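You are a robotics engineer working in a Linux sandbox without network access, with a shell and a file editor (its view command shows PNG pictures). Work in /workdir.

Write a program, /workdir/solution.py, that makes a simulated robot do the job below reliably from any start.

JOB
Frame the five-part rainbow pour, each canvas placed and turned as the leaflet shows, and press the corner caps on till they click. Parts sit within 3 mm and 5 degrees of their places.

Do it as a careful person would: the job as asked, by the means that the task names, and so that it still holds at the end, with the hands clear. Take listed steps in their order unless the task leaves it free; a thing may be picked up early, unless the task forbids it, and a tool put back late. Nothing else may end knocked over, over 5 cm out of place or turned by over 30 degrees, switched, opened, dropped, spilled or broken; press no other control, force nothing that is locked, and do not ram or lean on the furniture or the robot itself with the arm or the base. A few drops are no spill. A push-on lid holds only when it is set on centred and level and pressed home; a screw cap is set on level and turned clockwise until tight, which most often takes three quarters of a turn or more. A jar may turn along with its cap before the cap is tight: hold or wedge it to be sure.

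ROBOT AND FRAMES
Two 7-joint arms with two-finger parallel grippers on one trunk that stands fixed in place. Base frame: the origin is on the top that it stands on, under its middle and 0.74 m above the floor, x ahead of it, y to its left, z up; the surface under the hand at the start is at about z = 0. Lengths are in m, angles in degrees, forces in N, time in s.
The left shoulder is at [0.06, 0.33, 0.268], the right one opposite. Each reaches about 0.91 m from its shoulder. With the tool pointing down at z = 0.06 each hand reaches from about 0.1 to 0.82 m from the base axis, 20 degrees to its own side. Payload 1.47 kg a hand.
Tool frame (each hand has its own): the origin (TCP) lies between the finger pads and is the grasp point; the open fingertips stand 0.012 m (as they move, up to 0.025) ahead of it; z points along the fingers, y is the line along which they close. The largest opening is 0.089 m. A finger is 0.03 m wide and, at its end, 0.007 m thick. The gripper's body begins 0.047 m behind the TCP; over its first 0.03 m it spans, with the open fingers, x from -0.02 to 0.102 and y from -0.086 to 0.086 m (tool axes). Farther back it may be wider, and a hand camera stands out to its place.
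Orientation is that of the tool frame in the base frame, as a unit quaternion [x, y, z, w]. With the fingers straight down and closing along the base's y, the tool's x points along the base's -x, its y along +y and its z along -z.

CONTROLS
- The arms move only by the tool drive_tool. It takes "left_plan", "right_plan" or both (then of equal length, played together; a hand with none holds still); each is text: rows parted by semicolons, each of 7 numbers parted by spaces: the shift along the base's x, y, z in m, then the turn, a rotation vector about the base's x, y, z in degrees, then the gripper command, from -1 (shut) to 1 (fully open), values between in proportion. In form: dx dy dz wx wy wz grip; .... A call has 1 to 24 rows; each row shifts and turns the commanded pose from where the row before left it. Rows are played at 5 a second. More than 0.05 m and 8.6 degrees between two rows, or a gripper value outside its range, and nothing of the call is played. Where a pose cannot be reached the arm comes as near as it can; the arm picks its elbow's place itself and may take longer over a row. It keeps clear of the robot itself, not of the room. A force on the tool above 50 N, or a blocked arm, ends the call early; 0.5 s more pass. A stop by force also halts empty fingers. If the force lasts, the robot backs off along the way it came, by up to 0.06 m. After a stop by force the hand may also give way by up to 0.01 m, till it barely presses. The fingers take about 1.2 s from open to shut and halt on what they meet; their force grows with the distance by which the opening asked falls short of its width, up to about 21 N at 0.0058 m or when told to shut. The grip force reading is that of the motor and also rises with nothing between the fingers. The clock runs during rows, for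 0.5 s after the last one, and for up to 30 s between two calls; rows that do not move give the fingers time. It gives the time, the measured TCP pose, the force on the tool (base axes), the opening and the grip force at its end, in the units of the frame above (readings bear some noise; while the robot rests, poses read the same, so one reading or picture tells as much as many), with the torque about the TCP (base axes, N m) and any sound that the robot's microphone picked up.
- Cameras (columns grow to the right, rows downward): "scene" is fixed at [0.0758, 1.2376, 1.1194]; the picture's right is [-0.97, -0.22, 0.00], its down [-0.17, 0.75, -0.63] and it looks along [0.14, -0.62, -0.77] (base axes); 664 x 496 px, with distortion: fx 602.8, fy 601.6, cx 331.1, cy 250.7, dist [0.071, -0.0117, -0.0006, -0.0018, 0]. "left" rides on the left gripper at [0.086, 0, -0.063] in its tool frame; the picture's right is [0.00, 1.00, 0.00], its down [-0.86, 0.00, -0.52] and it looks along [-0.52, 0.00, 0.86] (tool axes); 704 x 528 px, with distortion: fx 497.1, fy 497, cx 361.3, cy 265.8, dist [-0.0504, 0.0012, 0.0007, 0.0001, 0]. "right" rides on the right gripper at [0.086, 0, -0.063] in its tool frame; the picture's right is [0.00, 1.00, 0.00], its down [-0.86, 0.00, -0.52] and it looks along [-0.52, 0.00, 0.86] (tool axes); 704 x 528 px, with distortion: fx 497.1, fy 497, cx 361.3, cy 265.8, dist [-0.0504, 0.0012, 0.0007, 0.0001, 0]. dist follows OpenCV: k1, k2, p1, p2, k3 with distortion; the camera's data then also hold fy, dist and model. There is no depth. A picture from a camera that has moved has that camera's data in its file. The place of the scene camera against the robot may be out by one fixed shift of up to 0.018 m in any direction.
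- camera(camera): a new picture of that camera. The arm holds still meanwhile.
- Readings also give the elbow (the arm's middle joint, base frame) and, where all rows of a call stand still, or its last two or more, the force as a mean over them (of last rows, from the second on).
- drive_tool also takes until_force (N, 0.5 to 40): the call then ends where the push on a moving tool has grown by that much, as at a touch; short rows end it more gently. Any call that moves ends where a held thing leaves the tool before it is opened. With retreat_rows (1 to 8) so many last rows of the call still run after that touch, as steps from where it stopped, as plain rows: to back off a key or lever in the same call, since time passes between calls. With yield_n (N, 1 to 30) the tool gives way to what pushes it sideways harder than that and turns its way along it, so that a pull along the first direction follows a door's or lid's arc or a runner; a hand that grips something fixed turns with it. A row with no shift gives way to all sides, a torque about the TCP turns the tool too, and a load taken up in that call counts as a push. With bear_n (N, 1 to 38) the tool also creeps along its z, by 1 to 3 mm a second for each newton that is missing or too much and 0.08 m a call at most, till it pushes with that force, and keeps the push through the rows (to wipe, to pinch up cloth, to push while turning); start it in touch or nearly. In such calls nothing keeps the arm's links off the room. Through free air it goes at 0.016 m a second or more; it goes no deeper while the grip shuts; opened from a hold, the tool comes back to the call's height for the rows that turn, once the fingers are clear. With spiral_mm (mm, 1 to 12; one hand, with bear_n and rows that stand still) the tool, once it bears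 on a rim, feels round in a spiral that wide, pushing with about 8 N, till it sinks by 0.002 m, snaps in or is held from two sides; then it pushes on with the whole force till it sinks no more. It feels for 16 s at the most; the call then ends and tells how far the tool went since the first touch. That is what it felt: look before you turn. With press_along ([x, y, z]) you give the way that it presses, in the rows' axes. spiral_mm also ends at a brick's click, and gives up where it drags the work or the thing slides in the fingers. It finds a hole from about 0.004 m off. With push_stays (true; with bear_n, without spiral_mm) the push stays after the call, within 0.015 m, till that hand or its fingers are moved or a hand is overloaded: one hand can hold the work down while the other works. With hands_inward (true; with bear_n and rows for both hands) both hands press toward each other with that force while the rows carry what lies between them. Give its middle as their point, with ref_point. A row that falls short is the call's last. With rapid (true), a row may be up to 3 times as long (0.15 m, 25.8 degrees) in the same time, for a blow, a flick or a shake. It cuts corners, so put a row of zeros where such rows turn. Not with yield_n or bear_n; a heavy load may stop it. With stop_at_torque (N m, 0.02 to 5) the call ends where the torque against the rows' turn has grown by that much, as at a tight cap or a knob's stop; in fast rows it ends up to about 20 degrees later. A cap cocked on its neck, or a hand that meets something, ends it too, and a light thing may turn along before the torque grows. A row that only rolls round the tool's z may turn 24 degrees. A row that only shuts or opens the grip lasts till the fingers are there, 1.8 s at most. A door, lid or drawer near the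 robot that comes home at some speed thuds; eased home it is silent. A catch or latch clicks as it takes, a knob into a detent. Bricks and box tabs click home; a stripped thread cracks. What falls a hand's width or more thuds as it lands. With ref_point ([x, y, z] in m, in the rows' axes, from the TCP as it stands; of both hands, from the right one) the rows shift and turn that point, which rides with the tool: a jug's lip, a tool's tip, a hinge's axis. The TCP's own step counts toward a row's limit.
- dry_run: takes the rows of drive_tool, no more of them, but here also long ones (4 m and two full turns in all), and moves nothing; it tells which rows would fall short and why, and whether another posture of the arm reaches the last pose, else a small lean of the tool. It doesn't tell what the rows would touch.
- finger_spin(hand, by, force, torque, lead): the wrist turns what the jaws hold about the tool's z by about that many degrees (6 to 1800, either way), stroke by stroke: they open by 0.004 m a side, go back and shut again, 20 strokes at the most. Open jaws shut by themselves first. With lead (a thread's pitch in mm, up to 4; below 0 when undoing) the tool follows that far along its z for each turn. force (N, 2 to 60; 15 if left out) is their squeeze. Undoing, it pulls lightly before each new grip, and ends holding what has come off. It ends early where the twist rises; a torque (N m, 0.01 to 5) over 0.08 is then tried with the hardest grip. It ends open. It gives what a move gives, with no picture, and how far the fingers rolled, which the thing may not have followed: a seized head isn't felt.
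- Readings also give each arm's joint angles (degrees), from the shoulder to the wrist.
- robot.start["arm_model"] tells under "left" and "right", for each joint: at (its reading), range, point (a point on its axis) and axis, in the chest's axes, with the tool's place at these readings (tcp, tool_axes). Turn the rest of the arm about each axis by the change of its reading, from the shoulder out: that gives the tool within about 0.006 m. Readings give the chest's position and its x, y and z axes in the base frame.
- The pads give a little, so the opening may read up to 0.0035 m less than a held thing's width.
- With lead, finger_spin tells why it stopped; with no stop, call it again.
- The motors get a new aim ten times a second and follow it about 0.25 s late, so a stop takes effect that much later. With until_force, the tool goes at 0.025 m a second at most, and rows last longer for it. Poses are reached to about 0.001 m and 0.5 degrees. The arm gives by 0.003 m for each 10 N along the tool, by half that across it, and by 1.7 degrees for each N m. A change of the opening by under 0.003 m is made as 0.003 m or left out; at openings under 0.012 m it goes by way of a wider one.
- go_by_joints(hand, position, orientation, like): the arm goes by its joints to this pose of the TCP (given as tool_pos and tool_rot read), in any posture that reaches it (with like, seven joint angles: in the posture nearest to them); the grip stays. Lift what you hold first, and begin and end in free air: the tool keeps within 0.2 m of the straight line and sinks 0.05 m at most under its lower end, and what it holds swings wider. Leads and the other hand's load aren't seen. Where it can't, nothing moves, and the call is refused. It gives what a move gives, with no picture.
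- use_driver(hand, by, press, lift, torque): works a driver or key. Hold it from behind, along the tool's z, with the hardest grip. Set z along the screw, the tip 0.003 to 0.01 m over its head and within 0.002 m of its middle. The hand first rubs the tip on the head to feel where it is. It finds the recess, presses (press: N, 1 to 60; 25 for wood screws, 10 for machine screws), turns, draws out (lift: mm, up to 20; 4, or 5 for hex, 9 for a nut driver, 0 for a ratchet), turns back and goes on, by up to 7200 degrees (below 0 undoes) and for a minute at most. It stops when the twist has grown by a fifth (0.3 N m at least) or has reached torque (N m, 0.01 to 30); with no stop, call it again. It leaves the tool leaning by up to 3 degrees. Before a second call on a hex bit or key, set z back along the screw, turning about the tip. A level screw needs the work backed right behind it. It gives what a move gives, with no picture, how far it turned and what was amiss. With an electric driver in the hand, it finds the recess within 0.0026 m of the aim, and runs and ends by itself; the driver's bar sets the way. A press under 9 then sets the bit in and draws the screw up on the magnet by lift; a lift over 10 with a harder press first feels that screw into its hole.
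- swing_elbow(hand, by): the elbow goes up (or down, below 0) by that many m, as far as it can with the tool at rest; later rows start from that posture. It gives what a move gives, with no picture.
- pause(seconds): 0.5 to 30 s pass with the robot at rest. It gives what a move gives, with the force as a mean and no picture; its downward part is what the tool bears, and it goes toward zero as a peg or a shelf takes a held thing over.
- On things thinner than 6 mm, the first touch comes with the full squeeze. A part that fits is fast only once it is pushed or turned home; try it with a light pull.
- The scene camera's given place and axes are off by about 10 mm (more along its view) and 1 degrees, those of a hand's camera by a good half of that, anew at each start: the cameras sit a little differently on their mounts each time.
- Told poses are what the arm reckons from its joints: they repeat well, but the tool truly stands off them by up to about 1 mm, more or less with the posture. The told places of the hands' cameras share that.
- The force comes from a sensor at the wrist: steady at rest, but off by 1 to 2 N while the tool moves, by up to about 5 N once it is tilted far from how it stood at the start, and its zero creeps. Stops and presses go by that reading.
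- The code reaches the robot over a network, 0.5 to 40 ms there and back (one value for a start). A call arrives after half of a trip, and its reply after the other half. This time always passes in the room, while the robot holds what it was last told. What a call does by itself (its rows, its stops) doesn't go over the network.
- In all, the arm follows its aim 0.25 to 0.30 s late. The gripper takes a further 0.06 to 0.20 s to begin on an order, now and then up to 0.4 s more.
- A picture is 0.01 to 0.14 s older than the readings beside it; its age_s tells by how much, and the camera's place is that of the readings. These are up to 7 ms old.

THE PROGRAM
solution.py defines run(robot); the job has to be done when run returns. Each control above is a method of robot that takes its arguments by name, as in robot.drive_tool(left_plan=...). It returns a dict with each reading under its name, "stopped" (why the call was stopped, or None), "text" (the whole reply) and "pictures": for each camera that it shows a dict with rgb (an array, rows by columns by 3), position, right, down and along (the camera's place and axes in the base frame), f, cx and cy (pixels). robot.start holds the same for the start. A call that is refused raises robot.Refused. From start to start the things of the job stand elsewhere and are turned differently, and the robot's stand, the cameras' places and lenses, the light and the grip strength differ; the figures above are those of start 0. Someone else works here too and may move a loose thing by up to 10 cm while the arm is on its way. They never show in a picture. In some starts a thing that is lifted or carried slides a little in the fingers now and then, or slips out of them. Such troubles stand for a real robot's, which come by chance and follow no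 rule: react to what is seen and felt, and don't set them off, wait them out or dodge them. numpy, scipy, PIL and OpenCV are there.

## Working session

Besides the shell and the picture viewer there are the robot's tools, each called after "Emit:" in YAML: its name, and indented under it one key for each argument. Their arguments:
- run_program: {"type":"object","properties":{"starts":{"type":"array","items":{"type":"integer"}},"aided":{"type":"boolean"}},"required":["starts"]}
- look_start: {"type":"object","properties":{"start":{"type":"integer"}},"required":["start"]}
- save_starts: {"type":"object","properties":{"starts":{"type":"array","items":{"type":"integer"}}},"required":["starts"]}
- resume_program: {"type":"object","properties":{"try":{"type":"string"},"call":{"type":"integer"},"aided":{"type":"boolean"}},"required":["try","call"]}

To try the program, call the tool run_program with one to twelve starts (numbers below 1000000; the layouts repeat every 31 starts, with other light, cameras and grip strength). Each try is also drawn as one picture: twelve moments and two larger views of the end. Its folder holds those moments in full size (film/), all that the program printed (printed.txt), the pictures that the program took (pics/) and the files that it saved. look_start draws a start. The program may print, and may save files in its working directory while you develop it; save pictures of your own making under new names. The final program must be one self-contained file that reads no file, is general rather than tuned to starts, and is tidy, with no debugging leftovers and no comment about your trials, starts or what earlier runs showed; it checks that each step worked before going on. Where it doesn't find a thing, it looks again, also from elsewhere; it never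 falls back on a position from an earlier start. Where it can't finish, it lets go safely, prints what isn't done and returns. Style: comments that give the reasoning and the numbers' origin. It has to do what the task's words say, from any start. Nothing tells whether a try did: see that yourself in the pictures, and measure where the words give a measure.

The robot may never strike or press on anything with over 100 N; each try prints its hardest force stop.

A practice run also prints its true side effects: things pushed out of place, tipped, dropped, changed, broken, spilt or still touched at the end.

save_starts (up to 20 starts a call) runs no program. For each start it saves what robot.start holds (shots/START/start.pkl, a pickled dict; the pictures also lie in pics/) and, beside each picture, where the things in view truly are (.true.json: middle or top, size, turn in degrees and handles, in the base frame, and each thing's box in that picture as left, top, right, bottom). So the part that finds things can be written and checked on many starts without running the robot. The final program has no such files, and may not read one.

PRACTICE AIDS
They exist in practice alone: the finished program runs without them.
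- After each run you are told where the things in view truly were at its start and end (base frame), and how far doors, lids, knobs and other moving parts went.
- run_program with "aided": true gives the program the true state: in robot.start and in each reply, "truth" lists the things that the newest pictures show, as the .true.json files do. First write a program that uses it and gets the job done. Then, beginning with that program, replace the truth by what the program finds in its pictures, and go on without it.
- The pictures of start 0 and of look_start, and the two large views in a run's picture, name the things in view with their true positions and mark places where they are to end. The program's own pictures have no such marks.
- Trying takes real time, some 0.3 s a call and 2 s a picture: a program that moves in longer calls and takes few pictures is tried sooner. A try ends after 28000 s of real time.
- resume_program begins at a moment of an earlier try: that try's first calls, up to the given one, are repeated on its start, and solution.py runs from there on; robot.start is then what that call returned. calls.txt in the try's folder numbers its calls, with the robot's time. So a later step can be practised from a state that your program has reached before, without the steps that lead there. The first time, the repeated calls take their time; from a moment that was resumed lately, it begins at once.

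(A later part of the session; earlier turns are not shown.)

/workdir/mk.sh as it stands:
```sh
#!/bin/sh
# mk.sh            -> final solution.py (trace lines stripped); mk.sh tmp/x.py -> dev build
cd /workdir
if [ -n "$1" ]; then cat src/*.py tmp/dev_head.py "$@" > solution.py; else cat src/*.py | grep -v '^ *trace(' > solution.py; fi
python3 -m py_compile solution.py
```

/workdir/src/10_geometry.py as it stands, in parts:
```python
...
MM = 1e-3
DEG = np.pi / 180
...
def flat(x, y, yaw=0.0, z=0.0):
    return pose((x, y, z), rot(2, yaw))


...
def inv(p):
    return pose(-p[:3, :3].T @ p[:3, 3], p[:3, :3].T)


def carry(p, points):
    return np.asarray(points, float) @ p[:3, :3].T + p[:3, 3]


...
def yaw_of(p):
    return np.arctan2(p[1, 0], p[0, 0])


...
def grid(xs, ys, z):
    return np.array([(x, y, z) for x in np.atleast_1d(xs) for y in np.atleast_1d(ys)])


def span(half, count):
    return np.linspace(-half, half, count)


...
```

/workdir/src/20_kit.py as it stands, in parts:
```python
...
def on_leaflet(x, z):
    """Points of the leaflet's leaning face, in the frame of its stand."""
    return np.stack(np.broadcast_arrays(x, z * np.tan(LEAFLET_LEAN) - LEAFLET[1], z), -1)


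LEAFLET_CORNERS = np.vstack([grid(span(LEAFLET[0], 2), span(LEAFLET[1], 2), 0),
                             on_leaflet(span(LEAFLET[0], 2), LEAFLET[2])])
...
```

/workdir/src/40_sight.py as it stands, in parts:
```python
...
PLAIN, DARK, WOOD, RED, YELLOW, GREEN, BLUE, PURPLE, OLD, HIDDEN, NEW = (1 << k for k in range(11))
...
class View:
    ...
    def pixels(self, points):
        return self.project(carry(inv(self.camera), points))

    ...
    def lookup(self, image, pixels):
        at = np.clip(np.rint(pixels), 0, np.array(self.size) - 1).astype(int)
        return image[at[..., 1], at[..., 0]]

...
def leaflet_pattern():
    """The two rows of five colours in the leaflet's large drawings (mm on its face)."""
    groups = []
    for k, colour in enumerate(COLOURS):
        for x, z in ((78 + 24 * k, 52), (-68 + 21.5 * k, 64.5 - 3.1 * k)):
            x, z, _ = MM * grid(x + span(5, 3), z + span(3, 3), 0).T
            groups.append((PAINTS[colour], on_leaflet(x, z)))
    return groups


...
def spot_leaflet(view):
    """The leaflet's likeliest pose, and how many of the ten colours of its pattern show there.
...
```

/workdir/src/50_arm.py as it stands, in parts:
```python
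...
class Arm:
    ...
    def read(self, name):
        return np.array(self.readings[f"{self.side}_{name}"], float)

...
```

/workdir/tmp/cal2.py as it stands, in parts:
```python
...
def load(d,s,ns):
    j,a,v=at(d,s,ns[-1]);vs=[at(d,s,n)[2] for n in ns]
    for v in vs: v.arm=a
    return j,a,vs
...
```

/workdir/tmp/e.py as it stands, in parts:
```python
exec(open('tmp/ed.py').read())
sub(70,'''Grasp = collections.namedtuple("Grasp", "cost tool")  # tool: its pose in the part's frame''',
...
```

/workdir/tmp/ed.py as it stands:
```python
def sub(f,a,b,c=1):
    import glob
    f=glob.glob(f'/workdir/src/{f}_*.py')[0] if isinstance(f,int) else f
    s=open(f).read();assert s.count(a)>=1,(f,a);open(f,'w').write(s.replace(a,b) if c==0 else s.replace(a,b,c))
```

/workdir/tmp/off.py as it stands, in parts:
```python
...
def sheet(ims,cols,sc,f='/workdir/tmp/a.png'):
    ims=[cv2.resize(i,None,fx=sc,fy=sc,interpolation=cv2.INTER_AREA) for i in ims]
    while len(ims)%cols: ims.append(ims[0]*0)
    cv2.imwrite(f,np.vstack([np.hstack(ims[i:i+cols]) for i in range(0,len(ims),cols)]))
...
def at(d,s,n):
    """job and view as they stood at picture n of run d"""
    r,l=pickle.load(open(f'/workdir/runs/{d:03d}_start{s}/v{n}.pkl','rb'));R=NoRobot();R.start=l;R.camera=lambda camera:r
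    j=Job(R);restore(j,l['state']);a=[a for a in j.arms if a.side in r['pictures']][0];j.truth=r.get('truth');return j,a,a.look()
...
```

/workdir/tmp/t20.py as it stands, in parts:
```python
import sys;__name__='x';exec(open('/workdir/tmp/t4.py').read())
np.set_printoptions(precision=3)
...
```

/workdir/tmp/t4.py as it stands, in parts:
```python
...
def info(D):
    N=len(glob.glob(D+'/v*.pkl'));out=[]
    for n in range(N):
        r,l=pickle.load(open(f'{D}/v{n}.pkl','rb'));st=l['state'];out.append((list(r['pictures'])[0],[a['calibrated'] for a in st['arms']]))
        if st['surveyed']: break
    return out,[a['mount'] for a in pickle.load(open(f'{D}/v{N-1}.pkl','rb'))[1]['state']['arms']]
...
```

```bash
cd /workdir; cat > tmp/t21.py <<'E'
import sys;__name__='x';exec(open('/workdir/tmp/t4.py').read())
for D in sorted(glob.glob('/workdir/runs/0[456]*_start*')):
    N=len(glob.glob(D+'/v*.pkl'));tr=None;L=None
    for n in range(min(N,25)):
        r,l=pickle.load(open(f'{D}/v{n}.pkl','rb'))
        if not l.get('state'): break
        t=[t for t in r.get('truth') or [] if 'leaf' in t['name']]
        if t and tr is None: tr=t[0]
        if L is None and l['state']['room']['leaflet'] is not None: L=l['state']['room']['leaflet'];n0=n-1
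        if tr and L is not None: break
    if tr and L is not None and n0>=0:
        T=flat(*tr['centre'][:2],tr['yaw']*DEG);E=inv(T)@L
        print(D[-11:].replace('_start','_'),n0,'%d %d %.1f'%(E[0,3]/MM,E[1,3]/MM,yaw_of(E)/DEG),end=' | ')
E
python3 tmp/t21.py; sed -n 1,265p src/40_sight.py
```

```text
045_31 5 3 4 0.4 | 045_33 3 1 7 -0.0 | 045_34 0 -1 1 -1.4 | 045_37 0 1 0 -0.1 | 045_57 2 4 0 1.0 | 045_58 0 7 3 -0.2 | 046_42 1 -1 3 0.6 | 046_46 2 -3 -3 1.1 | 046_47 0 -3 -4 -0.3 | 046_48 1 7 -5 -1.0 | 046_49 0 4 4 0.5 | 046_50 7 3 6 -0.6 | 046_52 0 3 0 0.1 | 046_53 0 -15 0 1.5 | 046_54 3 4 9 -0.1 | 046_59 3 -8 -3 0.5 | 047_52 0 2 1 -0.5 | 048_42 1 0 3 0.7 | 051_31 5 2 5 0.6 | 051_42 1 0 3 0.7 | 051_59 3 -8 -3 0.3 | 051_60 15 8 13 -0.2 | 051_61 0 2 11 -0.8 | 051_63 3 3 3 -0.3 | 054_64 0 -8 4 1.7 | 054_66 0 -1 14 0.5 | 054_67 0 7 7 -1.2 | 054_69 0 -8 -2 -0.3 | 054_70 0 4 8 -0.1 | 054_71 0 -4 0 1.2 | 054_72 0 1 2 -1.4 | 054_74 1 -4 1 0.1 | 054_75 2 -6 0 0.9 | 054_76 0 4 8 -0.2 | 059_77 3 -7 0 0.5 | 059_78 2 -7 4 1.3 | 059_79 0 0 -13 -1.2 | 059_80 1 0 10 0.1 | 059_81 5 9 3 1.0 | 059_82 0 -2 0 0.5 | 059_83 0 -2 6 0.5 | 059_84 0 0 2 0.1 | 059_85 0 1 -5 -1.2 | 059_86 0 6 3 -0.4 | 059_87 0 0 17 -0.7 | 060_65 0 1 1 -0.4 | 060_68 0 5 14 0.2 | 060_81 1 5 0 -1.2 | 060_88 3 -4 -5 -0.1 | 061_89 1 7 0 0.2 | 061_90 1 3 -4 0.4 | 061_91 1 7 6 -0.7 | 061_92 1 0 23 -1.0 | 061_93 1 5 -2 -1.0 | 

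# ---------------------------------------------------------------- seeing
# A thing is first found by its colours, to a few mm, and then measured by its outline.

# Colour classes, as bits. Hue and strength are the angle and length of (log R/G, log G/B) less
# the table's own, which takes out the light and the camera's cast. NEW marks a colour that is
# looked for where no known thing accounts for it, OLD the pixels where one does.
PLAIN, DARK, WOOD, RED, YELLOW, GREEN, BLUE, PURPLE, OLD, HIDDEN, NEW = (1 << k for k in range(11))
ANY = HIDDEN - 1
PAINTS = dict(zip(COLOURS, (RED, YELLOW, GREEN, BLUE, PURPLE)))
HUES = {WOOD: (56, 14, 0.2, 0.85), RED: (-10, 26, 0.5, 9), YELLOW: (82, 17, 0.45, 9),
        GREEN: (138, 30, 0.45, 9), BLUE: (234, 24, 0.5, 9), PURPLE: (294, 24, 0.55, 9)}
# Where each canvas's colour meets its black and its white end: y in mm at its left, middle, right.
WAVES = {"red": ((-30, -33, -33), (20, 13, 17)), "yellow": ((-34, -39, -30), (16, 18, 20)),
         "green": ((-20, -24, -20), (26, 32, 35)), "blue": ((-21, -31, -40), (28, 22, 23)),
         "purple": ((-40, -42, -39), (21, 19, 19))}
BALL = unit(np.array([d for d in itertools.product((-1, 0, 1), repeat=3) if any(d)]))


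class View:
    """One picture of a hand's camera, undistorted, and the tool's pose when it was taken."""

    def __init__(self, picture, arm):
        self.arm = arm
        # The camera's axes are told with more digits than the tool's, the tool's place steadier.
        axes = Rotation.from_matrix(np.array([picture[k] for k in ("right", "down", "along")]).T)
        self.tool = pose(arm.pose[:3, 3], axes.as_matrix() @ MOUNT[:3, :3].T)
        self.lens = np.array([[picture["f"], 0, picture["cx"]], [0, picture["fy"], picture["cy"]],
                              [0, 0, 1]])
        self.size = picture["rgb"].shape[1::-1]
        maps = cv2.initUndistortRectifyMap(self.lens, np.array(picture["dist"], float), None,
                                           self.lens, self.size, cv2.CV_32FC1)
        self.rgb = cv2.remap(np.ascontiguousarray(picture["rgb"]), *maps, cv2.INTER_CUBIC)
        self.framed = ~self.cover([carry(self.tool, piece) for piece in fingers(arm.width).pieces],
                                  5 if arm.calibrated else 35)
        self.framed[:3] = self.framed[-3:] = self.framed[:, :3] = self.framed[:, -3:] = False
        self.balls = np.vstack([arm.balls()[:-9], arm.other.balls()])  # less the camera's own hand
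        self.radii = 1.25 * np.append(RADII[:-9], RADII)

    def shown(self):
        """Mask of the pixels in which no part of the robot stands."""
        ring = rot(2, np.arange(12) * 30 * DEG)[:, :, 0]
        solids = [c + r * BALL for c, r in zip(self.balls, self.radii)]
        solids += [np.vstack([(x, y, z) + (r + 0.008) * ring for z in ends])
                   for x, y, r, *ends in POSTS]
        return self.framed & ~self.cover(solids, 3)

    def sees(self, points):
        """Whether points lie in the picture, with neither robot nor leaflet in front of them."""
        eye = self.camera[:3, 3]
        rays, balls = points - eye, self.balls - eye
        along = np.clip(rays @ balls.T / norm(rays)[:, None] ** 2, 0, 1)
        nearest = along[..., None] * rays[:, None]
        return (self.lookup(self.framed, self.pixels(points))
                & (norm(nearest - balls) > self.radii).all(1)
                & (self.arm.room.gaps(np.linspace(points, eye, 12)[1:], False).min(0) > 0.002))

    @property
    def camera(self):
        return self.tool @ self.arm.mount

    def project(self, points):
        """Pixels of points in the camera's frame; what is behind it lands far outside."""
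        flat_points = points[..., :2] / np.maximum(points[..., 2:], 0.005)
        return flat_points * self.lens.diagonal()[:2] + self.lens[:2, 2]

    def pixels(self, points):
        return self.project(carry(inv(self.camera), points))

    def ground(self, pixels, z):
        """Where the pixels' rays meet the level z."""
        rays = np.append(pixels, np.ones((len(pixels), 1)), 1) @ np.linalg.inv(self.lens).T
        rays, eye = rays @ self.camera[:3, :3].T, self.camera[:3, 3]
        return eye + rays * (z - eye[2]) / np.minimum(rays[:, 2:], -0.05)

    def lookup(self, image, pixels):
        at = np.clip(np.rint(pixels), 0, np.array(self.size) - 1).astype(int)
        return image[at[..., 1], at[..., 0]]

    def cover(self, solids, margin):
        """Mask of the pixels that convex solids, each given by its corners, stand in."""
        mask, camera = np.zeros(self.size[::-1], np.uint8), inv(self.camera)
        for corners in solids:
            seen = carry(camera, corners)
            if seen[:, 2].max() > 0.02:
                pixels = np.clip(self.project(seen), -20000, 20000).astype(np.int32)
                cv2.fillConvexPoly(mask, cv2.convexHull(pixels), 1)
        return cv2.dilate(mask, np.ones((2 * margin + 1,) * 2, np.uint8)) > 0

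    def classes(self):
        """Each pixel's colour classes."""
        log = np.log(cv2.GaussianBlur(self.rgb.astype(np.float32), (0, 0), 1) + 4)
        tint, light = log[..., :2] - log[..., 1:], log.max(2)
        usable = self.shown if self.shown.mean() > 0.05 else self.framed
        some = 4 * np.argwhere(usable[::4, ::4])[:, ::-1]  # narrowed down to the bare table
        ahead = norm(self.ground(some, 0) - (0.3, 0, 0))
        some = some[ahead <= np.percentile(ahead, 70)]  # leaves out most of floor and wall
        some = some[self.lookup(light, some) >= np.percentile(self.lookup(light, some), 45)]
        tint = tint - np.median(self.lookup(tint, some), 0)
        light = light - np.median(self.lookup(light, some))
        hue, strength = np.arctan2(tint[..., 1], tint[..., 0]) / DEG, norm(tint)
        out = np.where((light < -0.6) & (strength < 0.4), DARK, 0)
        for bit, (middle, width, weakest, strongest) in HUES.items():
            out[(np.abs(wrap(hue - middle, 360)) < width) & (strength > weakest)
                & (strength < strongest)] |= bit
        out[out == DARK | WOOD] = WOOD
        return np.where(self.shown, np.maximum(out, PLAIN), HIDDEN).astype(np.uint16)

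    def edges(self, pixels, normals, reach):
        """The four clearest edges along each normal: how far off and how clear (0 to 1) each is."""
        image = cv2.GaussianBlur(self.rgb.astype(np.float32), (0, 0), 0.6)
        steps = np.arange(-reach - 1.5, reach + 1.6, 0.5)
        line = pixels[:, None] + steps[:, None] * normals[:, None]
        aside = normals[:, None, ::-1] * (1, -1)
        profile = sum(cv2.remap(image, (line + k * aside).astype(np.float32), None, cv2.INTER_CUBIC)
                      for k in (-1.5, 0, 1.5)) / 3
        slope = norm(profile[:, 2:] - profile[:, :-2])
        before, here, after = slope[:, :-2], slope[:, 1:-1], slope[:, 2:]
        peak = (here > before) & (here >= after) & self.lookup(self.framed, line[:, 2:-2])
        place = steps[2:-2] + 0.25 * (before - after) / np.minimum(before - 2 * here + after, -1e-6)
        height = np.maximum(here - 2.5, 0) * peak  # the grain makes slopes of up to 2.5 levels
        best = np.argsort(-height, 1)[:, :4]
        height = np.take_along_axis(height, best, 1)
        return np.take_along_axis(place * peak, best, 1), height / (height + 6)


Fit = collections.namedtuple("Fit", "pose share mount")
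SHARP = 0.7  # pixels by which a found edge may miss the true one


def outline_in(view, things, seen, hiders):
    """Outline points of a group of (shape, pose), whose frame the camera sees at `seen`."""
    eye, found = inv(seen)[:3, 3], []
    for shape, place in things:
        far = max(norm(carry(place, shape.centre) - eye) - norm(shape.half), abs(eye[2]), 0.06)
        points, outward = shape.outline(carry(inv(place), eye), min(0.012 * far, 0.004))
        found.append((carry(place, points), outward @ place[:3, :3].T))
    points, outward = (np.concatenate(column) for column in zip(*found))
    keep = view.sees(carry(view.camera @ seen, points))
    points, outward = points[keep], outward[keep]
    for group, grow in ((things, -0.3 * MM), (hiders, 1.5 * MM)):
        for shape, place in group:
            keep = ~shape.hides(carry(inv(place), eye), carry(inv(place), points), grow)
            points, outward = points[keep], outward[keep]
    pixels = view.project(carry(seen, points))
    out, along = (view.project(carry(seen, points + 1e-4 * d)) - pixels
                  for d in (outward, unit(np.cross(outward, points - eye))))
    normals = unit(along[:, ::-1] * (1, -1))
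    return points, pixels, normals * np.sign(np.sum(normals * out, 1))[:, None], outward


def settle(slopes, places, clear, offset, tries):
    """The step, in units of the spread, that puts most outline points on edges, and which ones.

    Several random first guesses are each drawn to their nearest edges by least squares with an
    ever narrower kernel, and the best end is taken: shadows and neighbours make false edges.
    """
    count = slopes.shape[1]
    steps = np.random.default_rng(0).normal(size=(tries, count)) * (np.arange(tries) > 0)[:, None]
    widest = max(0.25 * norm(slopes).max(), 2) if tries > 1 else 1.5
    for width in np.geomspace(widest, SHARP, 9):
        miss = places - (steps @ slopes.T)[..., None]
        pull = clear / (1 + (miss / width) ** 2) ** 2
        nearest = pull.argmax(2)[..., None]
        miss, pull = (np.take_along_axis(v, nearest, 2)[..., 0] for v in (miss, pull))
        weight = pull / (2 * width) ** 2  # neighbouring points err alike, so each counts less
        normal = (slopes.T * weight[:, None]) @ slopes + np.eye(count)
        wanted = (weight * miss) @ slopes - steps - offset
        steps = steps + np.linalg.solve(normal, wanted[..., None])[..., 0]
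    best = np.argmax(pull.sum(1) - 0.5 * np.sum((steps + offset) ** 2, 1))
    return steps[best], pull[best] > 0.08


def fit(views, things, start, leeway, hiders=(), mount_leeway=spread(), sway=0.0, blur=0.15 * MM):
    """Measure the pose of a rigid group of (shape, pose), and if asked the camera's mount too.

    hiders are other (shape, pose) in the base frame. sway is by how many degrees each view may
    point off its told way, blur by how much the group's pieces may be out of place in it. The
    result's share is the part of the outline that lies on edges, for the worse of its two
    directions: a rail's long sides alone would fit anywhere along it.
    """
    scale = np.concatenate([leeway, mount_leeway] + [spread(roll=sway, pitch=sway)] * len(views))
    free = np.diag(scale)[scale > 0]
    x = np.zeros(len(free))

    def seen(view, at):
        moved, mount, *swayed = (at @ free).reshape(-1, 6)
        return inv(view.camera @ nudge(mount + swayed[views.index(view)])) @ start @ nudge(moved)

    for tries in (48, 1, 1):
        found = []
        local = [(shape, inv(start @ nudge(x @ free)) @ place) for shape, place in hiders]
        for view in views:
            points, pixels, normals, outward = outline_in(view, things, seen(view, x), local)
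            if len(points) >= 8:
                nudged = [view.project(carry(seen(view, x + 0.01 * d), points))
                          for d in np.eye(len(x))]
                slopes = np.sum((np.array(nudged) - pixels) * normals, 2).T / 0.01
                depth = np.median(carry(seen(view, x), points)[:, 2])
                coarse = max(1, blur * view.lens[0, 0] / depth / SHARP)
                reach = max(4 * coarse, min(2.5 * norm(slopes).max(), 70) * (tries > 1))
                places, clear = view.edges(pixels, normals, reach)
                found.append((slopes / coarse, places / coarse, clear, outward))
        if not found:
            return Fit(start, 0.0, np.eye(4))
        *columns, outward = (np.concatenate(column) for column in zip(*found))
        step, on_edge = settle(*columns, x, tries)
        x = x + step
    facing = unit(outward[:, :2]) ** 2
    share = min((on_edge @ facing + on_edge.mean()) / (facing.sum(0) + 1))
    return Fit(start @ nudge(x @ free), share, nudge((x @ free)[6:]))


def colours(part):
    """The colours that a part may show. In the shade, brass and yellow paint look like wood."""
    own = DARK | YELLOW if part.kind == "board" else pattern(part)[0][0]
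    return own | WOOD if own & YELLOW else own


def pattern(part):
    """What a part looks like: groups of (classes, points). The first is its own colour."""
    other = ANY & ~WOOD
    if part.kind == "canvas":
        paint, across = PAINTS[part.colour], span(0.021, 7)
        low, high = (MM * np.interp(across, across[::3], wave) for wave in WAVES[part.colour])

        def band(start, end, rows):
            return np.array([(x, y, 0.016) for ys in np.linspace(start, end, rows)
                             for x, y in zip(across, ys)])

        return [(paint, band(low + 5 * MM, high - 5 * MM, 5)),
                (DARK | paint, grid(across, (-0.048, -0.044), 0.016)),
                (PLAIN, band(high + 6 * MM, 0.046, 3)),
                (ANY & ~paint, grid((-0.035, 0.035), span(0.02, 5), 0.008)),
                (ANY & ~DARK & ~paint | HIDDEN, grid(across, (-0.056, -0.061), 0.008))]
    if part.kind == "board":
        blocks = np.arange(-2, 3) * PITCH
        return [(DARK, np.vstack([grid(span(0.17, 12), (-0.078, -0.056, 0.056, 0.078), BOARD_TOP),
                                  grid((-0.19, -0.168, 0.168, 0.19), span(0.05, 5), BOARD_TOP)])),
                (ANY & ~DARK, grid(span(0.18, 12), (-0.095, 0.095), 0.005)),
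                *((ANY & ~DARK | HIDDEN, grid(x, span(0.07, 7), 0.005)) for x in (-0.206, 0.206)),
                *((DARK | HIDDEN, grid(x, span(0.05, 5), BOARD_TOP)) for x in (-0.172, 0.172)),
                (DARK, grid(blocks[1:] - PITCH / 2, span(0.03, 5), BOARD_TOP)),
                (ANY & ~DARK, grid(np.add.outer(blocks, (-0.009, 0.009)).ravel(), span(0.025, 3),
                                   BLOCK_TOP))]
    if part.kind in ("cap", "tape"):
        ring = rot(2, np.arange(16) * 22.5 * DEG)[:, :, 0]
        bit, inner, outer = (YELLOW, 0.005, 0.018) if part.kind == "cap" else (BLUE, 0.051, 0.072)
        return [(bit, inner * ring + 1.6 * part.shape.centre),
                (ANY & ~bit, outer * ring + part.shape.centre)]
    end = part.shape.half[0]
    return [(WOOD, grid(span(end - 0.02, 24), (-0.006, 0.006), 0.012)),
            (other, grid(span(end - 0.02, 12), (-0.02, 0.02), 0.01))] + [
        group for s in (-1, 1) for group in (
            (WOOD, grid(s * (end - np.array([0.005, 0.012, 0.02])), (-0.006, 0.006), 0.01)),
            (other, grid(s * (end + np.array([0.008, 0.014])), span(0.005, 3), 0.01)))]


def is_reversed(view, place):
    """Whether a canvas is seen to be brighter at what should be its black end than at the other."""
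    white, black = (carry(place, grid(span(0.018, 5), y, 0.016)) for y in (0.044, -0.044))
    light = [np.median(view.lookup(view.rgb.min(2), view.pixels(end))) for end in (white, black)]
```

```bash
cd /workdir && sed -n 1,112p src/20_kit.py; grep -n 'class Shape' -A75 src/10_geometry.py; sed -n 240,400p src/80_job.py
```

```text
# ---------------------------------------------------------------- the kit
# Sizes are measured on the parts themselves, by camera and by touch. The board's frame has x to
# the right and y up, as the leaflet draws it from above.

COLOURS = ("red", "yellow", "green", "blue", "purple")  # the leaflet's order from left to right
BOARD_TOP = 0.0105
BLOCK_TOP = 0.0188
PITCH = 0.068  # from block to block
PIN_X, PIN_Y, PIN_TOP, PIN_RADIUS = 0.186, 0.075, 0.039, 0.003
RAIL_WIDTH, RAIL_HEIGHT, LAP, HOLE_RADIUS = 0.018, 0.020, 0.0185, 0.0037
CORNERS = list(itertools.product((-1, 1), repeat=2))
PIN_PROFILE = [(PIN_RADIUS, BOARD_TOP), (PIN_RADIUS, PIN_TOP - MM), (PIN_RADIUS - MM, PIN_TOP)]
LEAFLET = np.array([0.21, 0.0965, 0.265])  # half width, half depth and height of its stand
LEAFLET_LEAN = 30 * DEG


def on_leaflet(x, z):
    """Points of the leaflet's leaning face, in the frame of its stand."""
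    return np.stack(np.broadcast_arrays(x, z * np.tan(LEAFLET_LEAN) - LEAFLET[1], z), -1)


LEAFLET_CORNERS = np.vstack([grid(span(LEAFLET[0], 2), span(LEAFLET[1], 2), 0),
                             on_leaflet(span(LEAFLET[0], 2), LEAFLET[2])])


def canvas_shape(width=0.05):
    """The white end of the pour lies at +y, the black one at -y. In a grip it is narrower."""
    return Shape([((0, 0, 0.008), (width / 2 - 0.2 * MM, 0.0498, 0.008), 0.6 * MM)], creases=True)


def rail_shape(hole_x, lap_middle):
    """A bar whose two ends are half as thick, each with a hole for a pin."""
    end, side, half = hole_x + RAIL_WIDTH / 2, RAIL_WIDTH / 2, RAIL_HEIGHT / 2
    laps = [((s * (end - LAP / 2), 0, lap_middle), (LAP / 2, side, half / 2), 0.3 * MM)
            for s in (-1, 1)]
    return Shape([((0, 0, half), (end - LAP, side, half), 0.3 * MM)] + laps,
                 holes=[((s * hole_x, 0, lap_middle), half / 2, HOLE_RADIUS) for s in (-1, 1)])


BLOCKS = [((k * PITCH, 0, (BLOCK_TOP + BOARD_TOP) / 2),
           (0.014, 0.039, (BLOCK_TOP - BOARD_TOP) / 2), 1.5 * MM) for k in range(-2, 3)]
SHAPES = {
    "board": Shape([((0, 0, BOARD_TOP / 2), (0.195, 0.084, BOARD_TOP / 2), 0)] + BLOCKS,
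                   [turned(PIN_PROFILE, i * PIN_X, j * PIN_Y) for i, j in CORNERS]),
    "canvas": canvas_shape(),
    "long rail": rail_shape(PIN_X, 0.25 * RAIL_HEIGHT),
    "short rail": rail_shape(PIN_Y, 0.75 * RAIL_HEIGHT),
    "cap": Shape(rounds=[turned([(0.008, 0)] + [(0.008 * f, 0.0154 - 0.0034 * f * f)
                                                for f in (1, 0.8, 0.6, 0.3)])]),
    "tape": Shape(rounds=[turned([(0.056, 0), (0.056, 0.025)])]),  # not of the kit: left alone
}
# How a part may come to lie: quarter turns about its x, and headings that its colours don't tell.
# A cap also rests aslant, on the shoulder of its dome.
ROLLS = [(quarters, 0) for quarters in range(4)]
ATTITUDES = {"canvas": [(0, 0)], "long rail": ROLLS, "short rail": ROLLS,
             "cap": [(0, 0), (2, 0), *itertools.product((1, 1.5), range(0, 360, 30))]}
BORE = Shape(rounds=[turned([(0.0032, 0.0153), (0.0032, 0.0154)])])  # of a cap on its head
PIN_END = Shape(rounds=[turned([(r, max(z - BOARD_TOP - RAIL_HEIGHT, 0)) for r, z in PIN_PROFILE])])


class Part:
    """One thing on the table. Its pose is None while it is not known where it is.

    After a fall it may lie on another face. Its shape and pose are then those of how it lies.
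    """

    def __init__(self, kind, colour=None):
        self.kind, self.colour = kind, colour
        self.name = f"{colour} {kind}" if colour else kind
        self.pose = self.last_seen = None
        self.quarters, self.shape = 0, SHAPES[kind]

    def tip(self, quarters):
        self.quarters, self.shape = quarters, SHAPES[self.kind].tipped(quarters)

    @property
    def strayed(self):
        return self.pose is None and self.last_seen is not None and self.kind != "board"

    @property
    def round(self):
        return self.kind in ("cap", "tape") and self.quarters % 2 == 0

    def leeway(self, mm, up=0.0, tilts=False):
        """The spread of a pose whose ends may be so many mm off on the level, and so many up."""
        roll, pitch = np.minimum(up * MM / self.shape.half[1::-1] / DEG, 5) * tilts
        yaw = min(mm * MM / self.shape.half.max() / DEG, 12)
        return spread(mm, mm, up, roll, pitch, 0 if self.round else yaw)


class Seat:
    """A place on the board, in the board's frame, and the part that sits there."""

    def __init__(self, name, x, y, z, yaw=0.0):
        self.name, self.pose, self.part = name, flat(x, y, yaw, z), None
        self.pressed, self.checked, self.vain_presses = False, False, 0

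    @property
    def filled(self):
        return self.part is not None and (self.pressed or self.name != "cap")

    @property
    def done(self):
        return self.filled and self.checked

    @property
    def lack(self):
        return "not inspected" if self.filled else "not clicked" if self.part else "not set in"


116:class Shape:
117-    """A part as boxes, turned pieces and upright round holes, with its foot at z = 0.
118-
119-    boxes: (centre, half size, radius of the edges); holes: (centre, half depth, radius). With
120-    creases, the upper faces have colours of their own, so their edges show against the sides too.
121-    """
122-
123-    def __init__(self, boxes=(), rounds=(), holes=(), creases=False):
124-        self.boxes = [(np.array(c, float), np.array(h, float), r) for c, h, r in boxes]
125-        self.turned, self.holes, self.creases = list(rounds), holes, creases
126-        self.pieces = [box_corners(c, h) for c, h, _ in self.boxes] + self.turned
127-        corners = np.concatenate(self.pieces)
128-        self.centre = (corners.max(0) + corners.min(0)) / 2
129-        self.half = (corners.max(0) - corners.min(0)) / 2
130-
131-    def tipped(self, quarters):
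132-        """The shape as it lies after so many quarter turns about its x."""
133-        turn = rot(0, quarters * np.pi / 2).round(9)
134-        depth = ((self.centre - np.concatenate(self.pieces)) @ turn[2]).max()
135-        move = pose(depth * UP - turn @ self.centre, turn)
136-        return Shape([(carry(move, c), np.abs(turn) @ h, r) for c, h, r in self.boxes],
137-                     [carry(move, corners) for corners in self.turned],
138-                     [(carry(move, c), h, r) for c, h, r in self.holes if quarters % 2 == 0],
139-                     self.creases)
140-
141-    @functools.cached_property
142-    def skin(self):
143-        """Points about 4 mm apart on the boxes' upper faces, and some on the turned pieces."""
144-        faces = [centre + grid(*(span(h, 2 + int(h / 0.002)) for h in half[:2]), half[2])
145-                 for centre, half, _ in self.boxes]
146-        return np.vstack(faces + [corners[::9] for corners in self.turned])
147-
148-    def rim(self, step, z):
149-        """Points round the box that holds the shape, at a height and at most a step apart."""
150-        xs, ys = (span(h, 2 + int(2 * h / step)) for h in self.half[:2])
151-        return np.array([(x, y, z) for x in xs for y in ys
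152-                         if x in xs[[0, -1]] or y in ys[[0, -1]]])
153-
154-    def hides(self, eye, points, grow=-0.3 * MM):
155-        """Whether the shape stands between the eye and each point.
156-
157-        A turned piece counts as a box: when grown, one round it, and else one within it.
158-        """
159-        way = points - eye
160-        way[np.abs(way) < 1e-9] = 1e-9
161-        hidden, fill = np.zeros(len(points), bool), 0.5 if grow > 0 else 0.3
162-        rounds = [((c.max(0) + c.min(0)) / 2, fill * np.ptp(c, axis=0), 0) for c in self.turned]
163-        for centre, half, radius in self.boxes + rounds:
164-            a, b = ((centre + s * (half + grow - radius / 2) - eye) / way for s in (-1, 1))
165-            enter, leave = np.minimum(a, b).max(1), np.maximum(a, b).min(1)
166-            hidden |= (enter < leave) & (enter < 1) & (leave > 0)
167-        return hidden
168-
169-    def outline(self, eye, step):
170-        """Points of the outline seen from the eye, and the outward direction at each."""
171-        found = [self._box_outline(k, eye, step) for k in range(len(self.boxes))]
172-        found += [self._turned_outline(v, eye, step / 2) for v in self.turned]
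173-        for centre, half, radius in self.holes:
174-            if eye[2] > centre[2] + half:
175-                a = np.linspace(0, 2 * np.pi, max(12, int(12 * radius / step)), endpoint=False)
176-                out = np.stack([np.cos(a), np.sin(a), 0 * a], 1)
177-                points = centre + half * UP + radius * out
178-                found.append((points, unit(np.cross(np.cross(UP, out), points - eye))))
179-        points, outward = (np.concatenate(column) for column in zip(*found))
180-        shown = ~self.hides(eye, points)
181-        return points[shown], outward[shown]
182-
183-    def _box_outline(self, index, eye, step):
184-        centre, half, radius = self.boxes[index]
185-        found = [(np.zeros((0, 3)),) * 2]
186-        for k, s, t in itertools.product(range(3), (-1, 1), (-1, 1)):
187-            along, n1, n2 = np.eye(3)[k], s * np.eye(3)[k - 1], t * np.eye(3)[k - 2]
188-            middle = centre + (n1 + n2) * half
189-            faces_seen = sum(n @ (eye - middle) > 0 for n in (n1, n2))
190-            if faces_seen != 1 and not (faces_seen and self.creases and k < 2):
191-                continue  # an outline edge parts a face that is seen from one that is not

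# Steps in a row without progress, a setback counting as three. The longest way back is that of a
# cap from a corner of the frame: some 15 steps to get it out, and up to 7 to set it upright.
PATIENCE = 75


class Job:
    def __init__(self, robot):
        self.room, readings = Room(), dict(robot.start)
        self.arms = [Arm(robot, side, self.room, readings) for side in ("left", "right")]
        self.arms[0].other, self.arms[1].other = self.arms[::-1]
        self.room.widen(np.vstack([arm.balls() for arm in self.arms]))
        self.table = Table(self.arms, self.room)
        self.hands = Assembly(self.table)
        self.steps = leaflet_steps()
        self.seats = [seat for step in self.steps for seat in step]
        self.surveyed, self.vain_searches = False, collections.Counter()

    def open_seats(self):
        """The seats still to be done in the leaflet's earliest unfinished step."""
        steps = ([seat for seat in step if not seat.done] for step in self.steps)
        return next((seats for seats in steps if seats), [])

    def progress(self):
        return sum(bool(seat.part) + seat.filled + seat.done for seat in self.seats)

    def survey(self):
        table = self.table
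        if self.room.leaflet is None:  # till it is found, the hands stay above its height
            for arm in self.arms:
                arm.drive(raised(arm.aim, max(LEAFLET[2] + 0.07 - arm.aim[2, 3], 0)), step=0.04)
        self.find_board()
        for arm in self.arms:
            if not arm.calibrated:
                table.calibrate(arm)
        for caps in (False, True):  # caps last: a bit of the yellow canvas might pass for one
            table.search([part for part in table.parts if (part.kind == "cap") == caps], reuse=True)
        self.surveyed = True

    def find_board(self):
        board = self.table.board
        if board.pose is None or self.room.leaflet is None:
            if not self.table.search([board]):
                raise Setback("the board or the leaflet is not to be found")
            # The bare board is the same both ways round: its top is the side toward the leaflet's.
            if not self.table.seated and board.pose[:3, 1] @ self.room.leaflet[:3, 1] < 0:
                self.table.put(board, board.pose @ flat(0, 0, np.pi))

    def advance(self):
        """Do the next thing that the state of the table calls for."""
        table, hands = self.table, self.hands
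        hands.begin_step()
        for arm in self.arms:
            self.free_hand(arm)
        if not self.surveyed:
            self.survey()
        self.find_board()
        seats = [seat for seat in self.open_seats() if not seat.filled]
        loose = [part for part in table.parts if part not in table.seated]
        parts = [part for part in loose if part.name in [seat.name for seat in seats]]
        capped = [seat for seat in seats if seat.part and (seat.vain_presses < 3 or not parts)]
        lost = [part for part in loose if part.strayed or part in parts and part.pose is None]
        inside = [part for part in loose if part.pose is not None and table.in_frame(part)]
        if lost:
            self.find(lost[0], seats)
        elif inside:
            self.take_out(inside[0])
        elif not seats:
            hands.inspect(list(dict.fromkeys(self.steps[0] + self.open_seats())))
        elif capped:  # a cap that will not click waits till the others are on
            hands.press(min(capped, key=lambda seat: seat.vain_presses))
        elif not parts:
            raise Setback(f"a {seats[0].name} is missing")
        else:  # what has fallen may lie in the way of the rest, so it goes first
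            fallen = [part for part in parts if part.quarters or part.pose[2, 3] != 0]
            seats = [seat for seat in seats if not seat.part]
            if fallen or not hands.make_room(seats):
                self.bring(fallen or parts, seats)

    def find(self, part, seats):
        around = self.table.board.pose if part.last_seen is None else part.last_seen
        if not self.table.search([part], around[:2, 3]):
            part.last_seen = around  # the next search reckons with its lying any way up
            self.vain_searches[part] += 1
            if self.vain_searches[part] == 3:  # the rest is done without it, as far as that goes
                self.table.parts.remove(part)
            raise Setback(f"a {part.name} is not to be found")
        for seat in seats:  # it may have fallen into place
            if seat.name == part.name and not seat.part:
                self.hands.count_in(part, seat)

    def take_out(self, fallen):
        """Get a fallen part out of the frame. Canvases that hem a cap in have to come out first."""
        hands, part = self.hands, fallen
        if part.kind == "cap" and hands.best_move(part, [part.pose])[0] > 12:
            gaps = [(box_gap(carry(inv(p.pose), part.pose[:3, 3]), 0, p.shape.half), p)
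                    for p in self.table.known() if p.kind == "canvas"]
            _, part = min(gaps + [(0.025, part)], key=first)
        for seat in self.steps[0]:
            if seat.part is part:
                hands.count_out(seat)
        hands.shift(part, [grasp for grasp in grasps(part) if grasp.cost == 0])
        if part is not fallen:  # it shows better now, and may have rolled
            self.table.lose(fallen)

    def bring(self, parts, seats):
        """Take the handiest of these parts to its seat, or a step on its way there."""
        hands = self.hands
        for part in parts:
            if part.quarters:
                return hands.turn_up(part)
        pairs = [(part, seat) for part in parts for seat in seats if part.name == seat.name]
        moves = [hands.best_move(part, [part.pose], hands.places(part, seat))
                 for part, seat in pairs]
        (cost, arm, grasp, places), (part, seat) = min(zip(moves, pairs), key=lambda m: m[0][0])
        if cost > 3:
            take = hands.best_move(part, [part.pose])
            give = hands.best_move(part, hands.places(part, seat))
            trace("relay?", cost, take[0], give[0])
            if give[1] is None:
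                raise Setback(f"no arm gets at the place of the {part.name}")
            if cost > min(take[0], 5) + give[0] + 3:  # worth laying it down and taking it anew
                return hands.shift(part, [give[2]], give[1])
        trace("==", part.name, arm.side, cost, grasp.cost)
        hands.pick(arm, part, grasp)
        return hands.set_in(arm, seat, places[1])

    def free_hand(self, arm):
        """After a setback: lift the hand clear, and lay down what it still holds."""
        if arm.part and not arm.holds:
            arm.part.last_seen, arm.part = arm.pose, None
        if not arm.part and arm.opening < arm.width - MM:
            arm.grip(arm.width + 0.01)
        if arm.pose[2, 3] < 0.085:
            arm.drive(raised(arm.aim, 0.1 - arm.aim[2, 3]))
        if arm.part:
            place = self.hands.free_place(arm.part, [(arm, [Grasp(0, inv(arm.hold))])])
            self.hands.lay_down(arm, place)

    def finish(self):
        for arm in self.arms:
            try:
                self.free_hand(arm)
                arm.travel(arm.rest(ASIDE))
            except (Setback, arm.robot.Refused) as setback:
                print("While clearing the hands:", setback)
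        left = [f"{seat.name} ({seat.lack})" for seat in self.seats if not seat.done]
        print("Not done: " + ", ".join(left) if left else "The frame is finished.")


def run(robot):
    job = Job(robot)
    best, tries = 0, 0
    while job.open_seats() and tries < PATIENCE:
        try:
            job.advance()
        except Exception as setback:  # also a refused call, or a picture that allows no fit
            print("Setback:", setback)
            job.hands.note_setback()
            tries += 2
        progress = job.progress()
```

```bash
cd /workdir && cat > tmp/t21.py <<'E'
import sys;__name__='x';exec(open('/workdir/tmp/t4.py').read())
def cases():
  for D in sorted(glob.glob('/workdir/runs/0[456]*_start*')):
    N=len(glob.glob(D+'/v*.pkl'));tr=None;L=None;d,s=map(int,re.findall(r'(\d+)_start(\d+)',D)[0])
    for n in range(min(N,25)):
        r,l=pickle.load(open(f'{D}/v{n}.pkl','rb'))
        if not l.get('state'): break
        t=[t for t in r.get('truth') or [] if 'leaf' in t['name']]
        if t and tr is None: tr=t[0]
        if L is None and l['state']['room']['leaflet'] is not None: L=l['state']['room']['leaflet'];n0=n-1
        if tr and L is not None: break
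    if tr and L is not None and n0>=0 and N>40:
        j,a,v=at(d,s,n0);a.mount=pickle.load(open(f'{D}/v35.pkl','rb'))[1]['state']['arms'][a.side=='right']['mount']
        yield d,s,v,L,flat(*tr['centre'][:2],tr['yaw']*DEG)
E
cat > tmp/t22.py <<'E'
exec(open('/workdir/tmp/t21.py').read())
C=[];ims=[]
for d,s,v,L,T in cases():
    row=[]
    for bit,pts in leaflet_pattern():
        m=pts.mean(0);x,z,_=grid(m[0]+span(.024,49),m[2]+span(.03,61),0).T
        px=v.pixels(carry(T,on_leaflet(x,z)));c=v.lookup(v.classes,px);on=c&bit>0
        row.append((x[on].mean()-m[0],z[on].mean()-m[2],on.sum()*MM) if on.sum()>50 and not (c&HIDDEN).any() else (np.nan,)*3)
    C.append(row)
    if s in(92,87,79,53,66,68):
        im=v.rgb[...,::-1].copy()
        for P,col in((T,(0,255,0)),(L,(0,0,255))):
            for p in v.pixels(carry(P,np.vstack([p.mean(0) for _,p in leaflet_pattern()]+[on_leaflet(span(.21,20),0)]))): cv2.circle(im,tuple(np.rint(p).astype(int)),2,col,-1)
        ims.append(im)
C=np.array(C)/MM;print(np.nanmedian(C,0).T,np.nanstd(C,0).T,sep='\n');sheet(ims,3,.65)
E
python3 tmp/t22.py
```

```text
[[  0.41  -1.33   0.37  -1.47   0.89   0.38   1.11  -0.33   0.79  -1.18]
 [  2.3    2.68   2.32   2.41   6.03   5.21   2.97   2.96   1.28   1.62]
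 [271.   207.   275.5  214.   260.   170.   277.5  183.   292.   202.5 ]]
[[ 1.46  1.51  1.56  1.37  1.66  1.56  1.75  1.54  1.84  1.46]
 [ 1.83  1.74  1.81  1.72  1.81  1.94  1.91  1.92  1.89  1.74]
 [ 5.49  6.48  8.34 11.76  6.87  5.63 10.92  8.71 11.39 12.41]]
```

View /workdir/tmp/a.png

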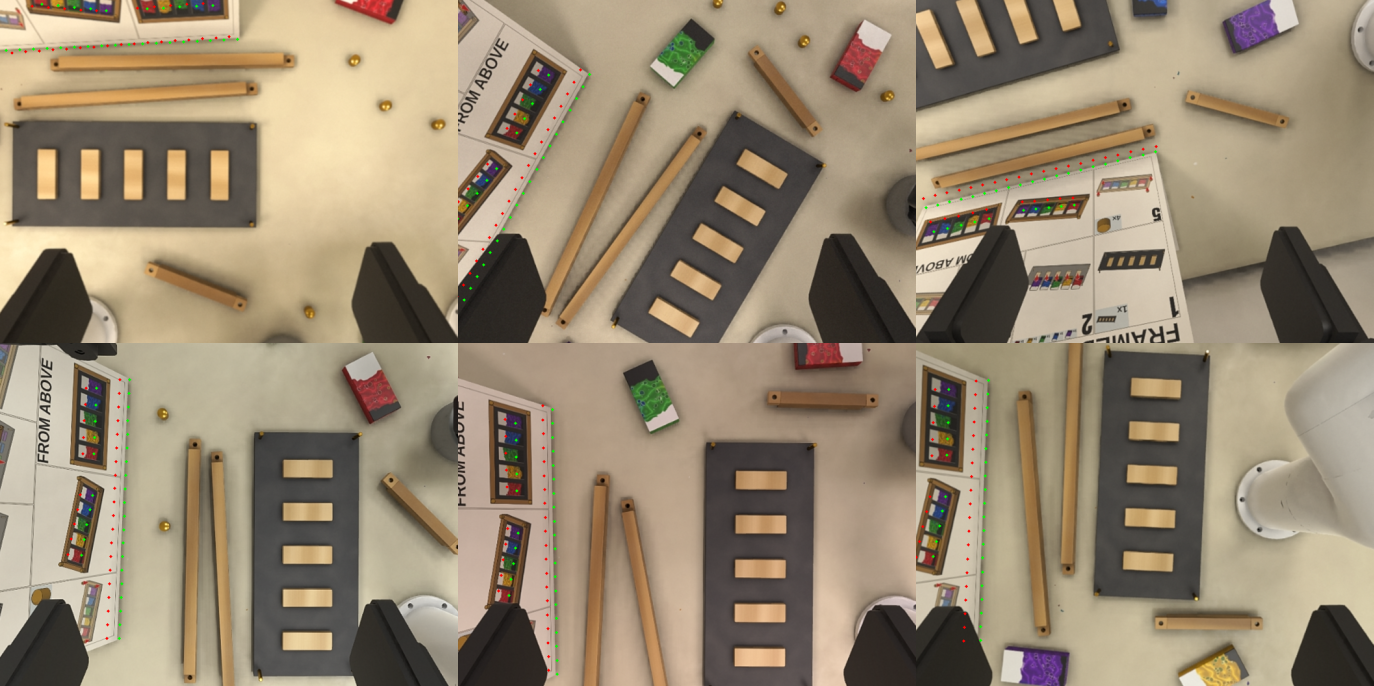

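```bash
cd /workdir && cat tmp/ed.py && python3 - <<'E'
exec(open('tmp/ed.py').read())
sub(40,"((78 + 24 * k, 52), (-68 + 21.5 * k, 64.5 - 3.1 * k))","((78.5 + 24 * k, 55), (-69 + 21.5 * k, 67.5 - 3.1 * k))")
E
./mk.sh tmp/e_job.py; cat tmp/load.py; cat > tmp/t22.py <<'E'
exec(open('/workdir/tmp/t21.py').read())
R=[]
for d,s,v,L,T in cases():
    P,n=spot_leaflet(v)
    if P is None: print(d,s,'none');continue
    E=inv(T)@P;R.append((E[0,3]/MM,E[1,3]/MM,yaw_of(E)/DEG,n,np.abs(carry(E,LEAFLET_CORNERS)-LEAFLET_CORNERS).max()/MM))
R=np.array(R);print(R.mean(0),R.std(0),R.min(0),R.max(0),sep='\n')
E
python3 tmp/t22.py
```

```text
def sub(f,a,b,c=1):
    import glob
    f=glob.glob(f'/workdir/src/{f}_*.py')[0] if isinstance(f,int) else f
    s=open(f).read();assert s.count(a)>=1,(f,a);open(f,'w').write(s.replace(a,b) if c==0 else s.replace(a,b,c))
import glob,sys,pickle,time
sys.path.insert(0,'/workdir/tmp')
for _f in sorted(glob.glob('/workdir/src/*.py')): exec(compile(open(_f).read(),_f,'exec'))
np.set_printoptions(precision=3,suppress=True,linewidth=200)
[ 1.1   0.52 -0.25  9.62  4.25]
[1.93 1.84 0.72 0.71 1.75]
[-3.68 -5.54 -1.77  8.    0.68]
[ 5.68  4.8   1.3  10.    9.76]
```

```bash
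cd /workdir; cat runs/0[456]*/moves.txt | grep -o 'stopped.*' | sed 's/in row [0-9]*//; s/left\|right//g; s/[0-9]\+/N/g' | cut -c1-60 | sort | uniq -c; grep -l 'passed its limit\|blocked' runs/0*/moves.txt; grep -n 'except' src/*.py; grep -n 'room.gaps\|slacks(' src/*.py | cut -c1-150; cat tmp/dry.py | head -40
```

```text
     94 stopped  ( hand): the force on the tool changed by as muc
    363 stopped  ( hand): the force on the tool changed by as much
     15 stopped  ( hand): the held thing  the tool; the comma
     24 stopped  ( hand): the held thing  the tool; the comman
     20 stopped ( hand): the force on the tool passed its limit at N
     30 stopped ( hand): the held thing  the tool; the commanded pos
runs/037_start17/moves.txt
runs/039_start17/moves.txt
runs/061_start92/moves.txt
src/50_arm.py:113:        except Setback as setback:
src/50_arm.py:138:            except self.robot.Refused:
src/60_table.py:89:            except Setback as setback:
src/80_job.py:384:            except (Setback, arm.robot.Refused) as setback:
src/80_job.py:396:        except Exception as setback:  # also a refused call, or a picture that allows no fit
src/30_body.py:195:    def slacks(self, q, floor, clear):
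src/30_body.py:209:            (self.room.gaps(moving[:, 2:]) - size[2:]).min(1) - clear,
src/30_body.py:219:        return self.slacks(q, floor, clear).min(1)
src/30_body.py:237:        room = self.slacks(q, 0, 0)[:, :3].min(1)
src/30_body.py:252:        free = (self.slacks(np.linspace(a, b, steps + 1), CARRY_HEIGHT, 0) > least).all(1)
src/30_body.py:257:        slacks = self.slacks(np.array(ends), CARRY_HEIGHT, 0).min(0)
src/30_body.py:263:        return self.slacks(q, 0, ROOMY)[:, 2].min() < 0
src/40_sight.py:58:                & (self.arm.room.gaps(np.linspace(points, eye, 12)[1:], False).min(0) > 0.002))
src/50_arm.py:208:            blocked = (self.room.gaps(rays, unknown=False).min(0) < 0.004) | (
src/60_table.py:249:                unseen = unseen[self.room.gaps(unseen, unknown=False) > 0.01]
src/60_table.py:290:        return (part.pose is None and self.room.gaps(point, unknown=False) > 0
src/60_table.py:308:        return (self.gaps(rim, [part]).min() > 0.03 and self.room.gaps(rim).min() > 0.04
src/60_table.py:331:                          self.room.gaps(rim).min()) for rim in rims])
src/60_table.py:343:                                       self.room.gaps(rim) / 3)
src/80_job.py:181:        lack = np.maximum((CROWDED[:, 2] - apart).max((1, 2)), 0.025 - table.room.gaps(rims).min(1))
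import sys,glob,re;sys.path.insert(0,'/workdir/tmp')
exec(open('/workdir/tmp/load.py').read())
from lay import layout
import time,pickle
def tname(t): return t['name'].replace(' mini','').replace('frame ','').replace('corner ','').replace('backboard','board').replace('masking ','')
LOG=[]
def trace(*a):
    if a[0]=='==' and a[3]>3.5: LOG.append('%s %s%.1f'%(a[1][:5],a[2][0],a[3]))
    if a[0]=='== slide': LOG.append('SLIDE %s %d,%d'%(a[1][0],*a[2][:2]))
    if a[0]=='==' and a[1][:4]=='long' and a[4]>0: LOG.append('longoff%.1f'%a[4])
    if a[0]=='== relay': LOG.append('RELAY %s %s>%s'%(a[1][:5],a[2][0],a[3][0]))
class Fake:
    class Refused(Exception): pass
    def __init__(s,st): s.start=st;s.n=0
    def go_by_joints(s,hand,position,orientation,like):
        s.n+=1
        if abs(like[4])>100 and position[2]<.14 and LOG[-1:]!=['flip']: LOG.append('flip')
        return {hand+'_tool_pos':position,hand+'_tool_rot':orientation,hand+'_joint angles':like,'stopped':None}
def pick(h,arm,part,grasp):
    arm.readings[arm.side+'_grip_width']=arm.opening=GRIPS[part.kind].loose;h.hover(arm,part,grasp,part.pose);arm.part,arm.hold=part,inv(grasp.tool);h.table.lose(part)
def lay(h,arm,place):
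    p=arm.part;h.hover(arm,p,Grasp(0,inv(arm.hold)),place);arm.part=None;h.table.put(p,place);return p
def set_in(h,arm,seat,place):
    p=lay(h,arm,place);seat.part=p;h.table.seated[p]=inv(h.table.board.pose)@place
def press(h,seat):
    c,arm,way,_=h.best_move(seat.part,[seat.part.pose],ways=presses(seat.part))
    if arm is None: raise Setback('no press')
    r=norm((seat.part.pose[:3,3]-arm.chain.shoulder)[:2])
    if c>2.5 or r>.62: LOG.append('press %s%.1f/%.1f r%.2f'%(arm.side[0],c,way.cost,r))
    h.hover(arm,seat.part,way,seat.part.pose);seat.pressed=True
def insp(h,seats):
    for s in seats: s.checked=True
Assembly.inspect=insp
Assembly.check_board=lambda h,v:None;Arm.look=lambda a:None;Arm.grip=lambda a,w:None;Arm.withdraw=lambda a:None
def co(h,arm,p,g,o): arm.aim=p.pose@g.tool
Assembly.close_on=co
def dr(a,g,**k): a.readings[a.side+'_tool_pos']=g[:3,3]
Arm.drive=dr
Assembly.pick=pick;Assembly.lay_down=lay;Assembly.set_in=set_in;Assembly.press=press
_sk=Planner.skirt
```

```bash
cd /workdir && cat > tmp/t23.py <<'E'
import pickle,glob,numpy as np
for D in sorted(glob.glob('/workdir/runs/0[3456]*_start*')):
    N=len(glob.glob(D+'/v*.pkl'));P=[]
    for n in range(0,N,3):
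        r,l=pickle.load(open(f'{D}/v{n}.pkl','rb'))
        P+=[t['centre'][:2] for t in r.get('truth') or [] if 'leaf' in t['name']]
    if P and np.ptp(P,axis=0).max()>.0015: print(D,np.ptp(P,axis=0))
E
python3 tmp/t23.py
```

```text
/workdir/runs/032_start11 [0.09  0.023]
/workdir/runs/061_start92 [0.166 0.548]
```

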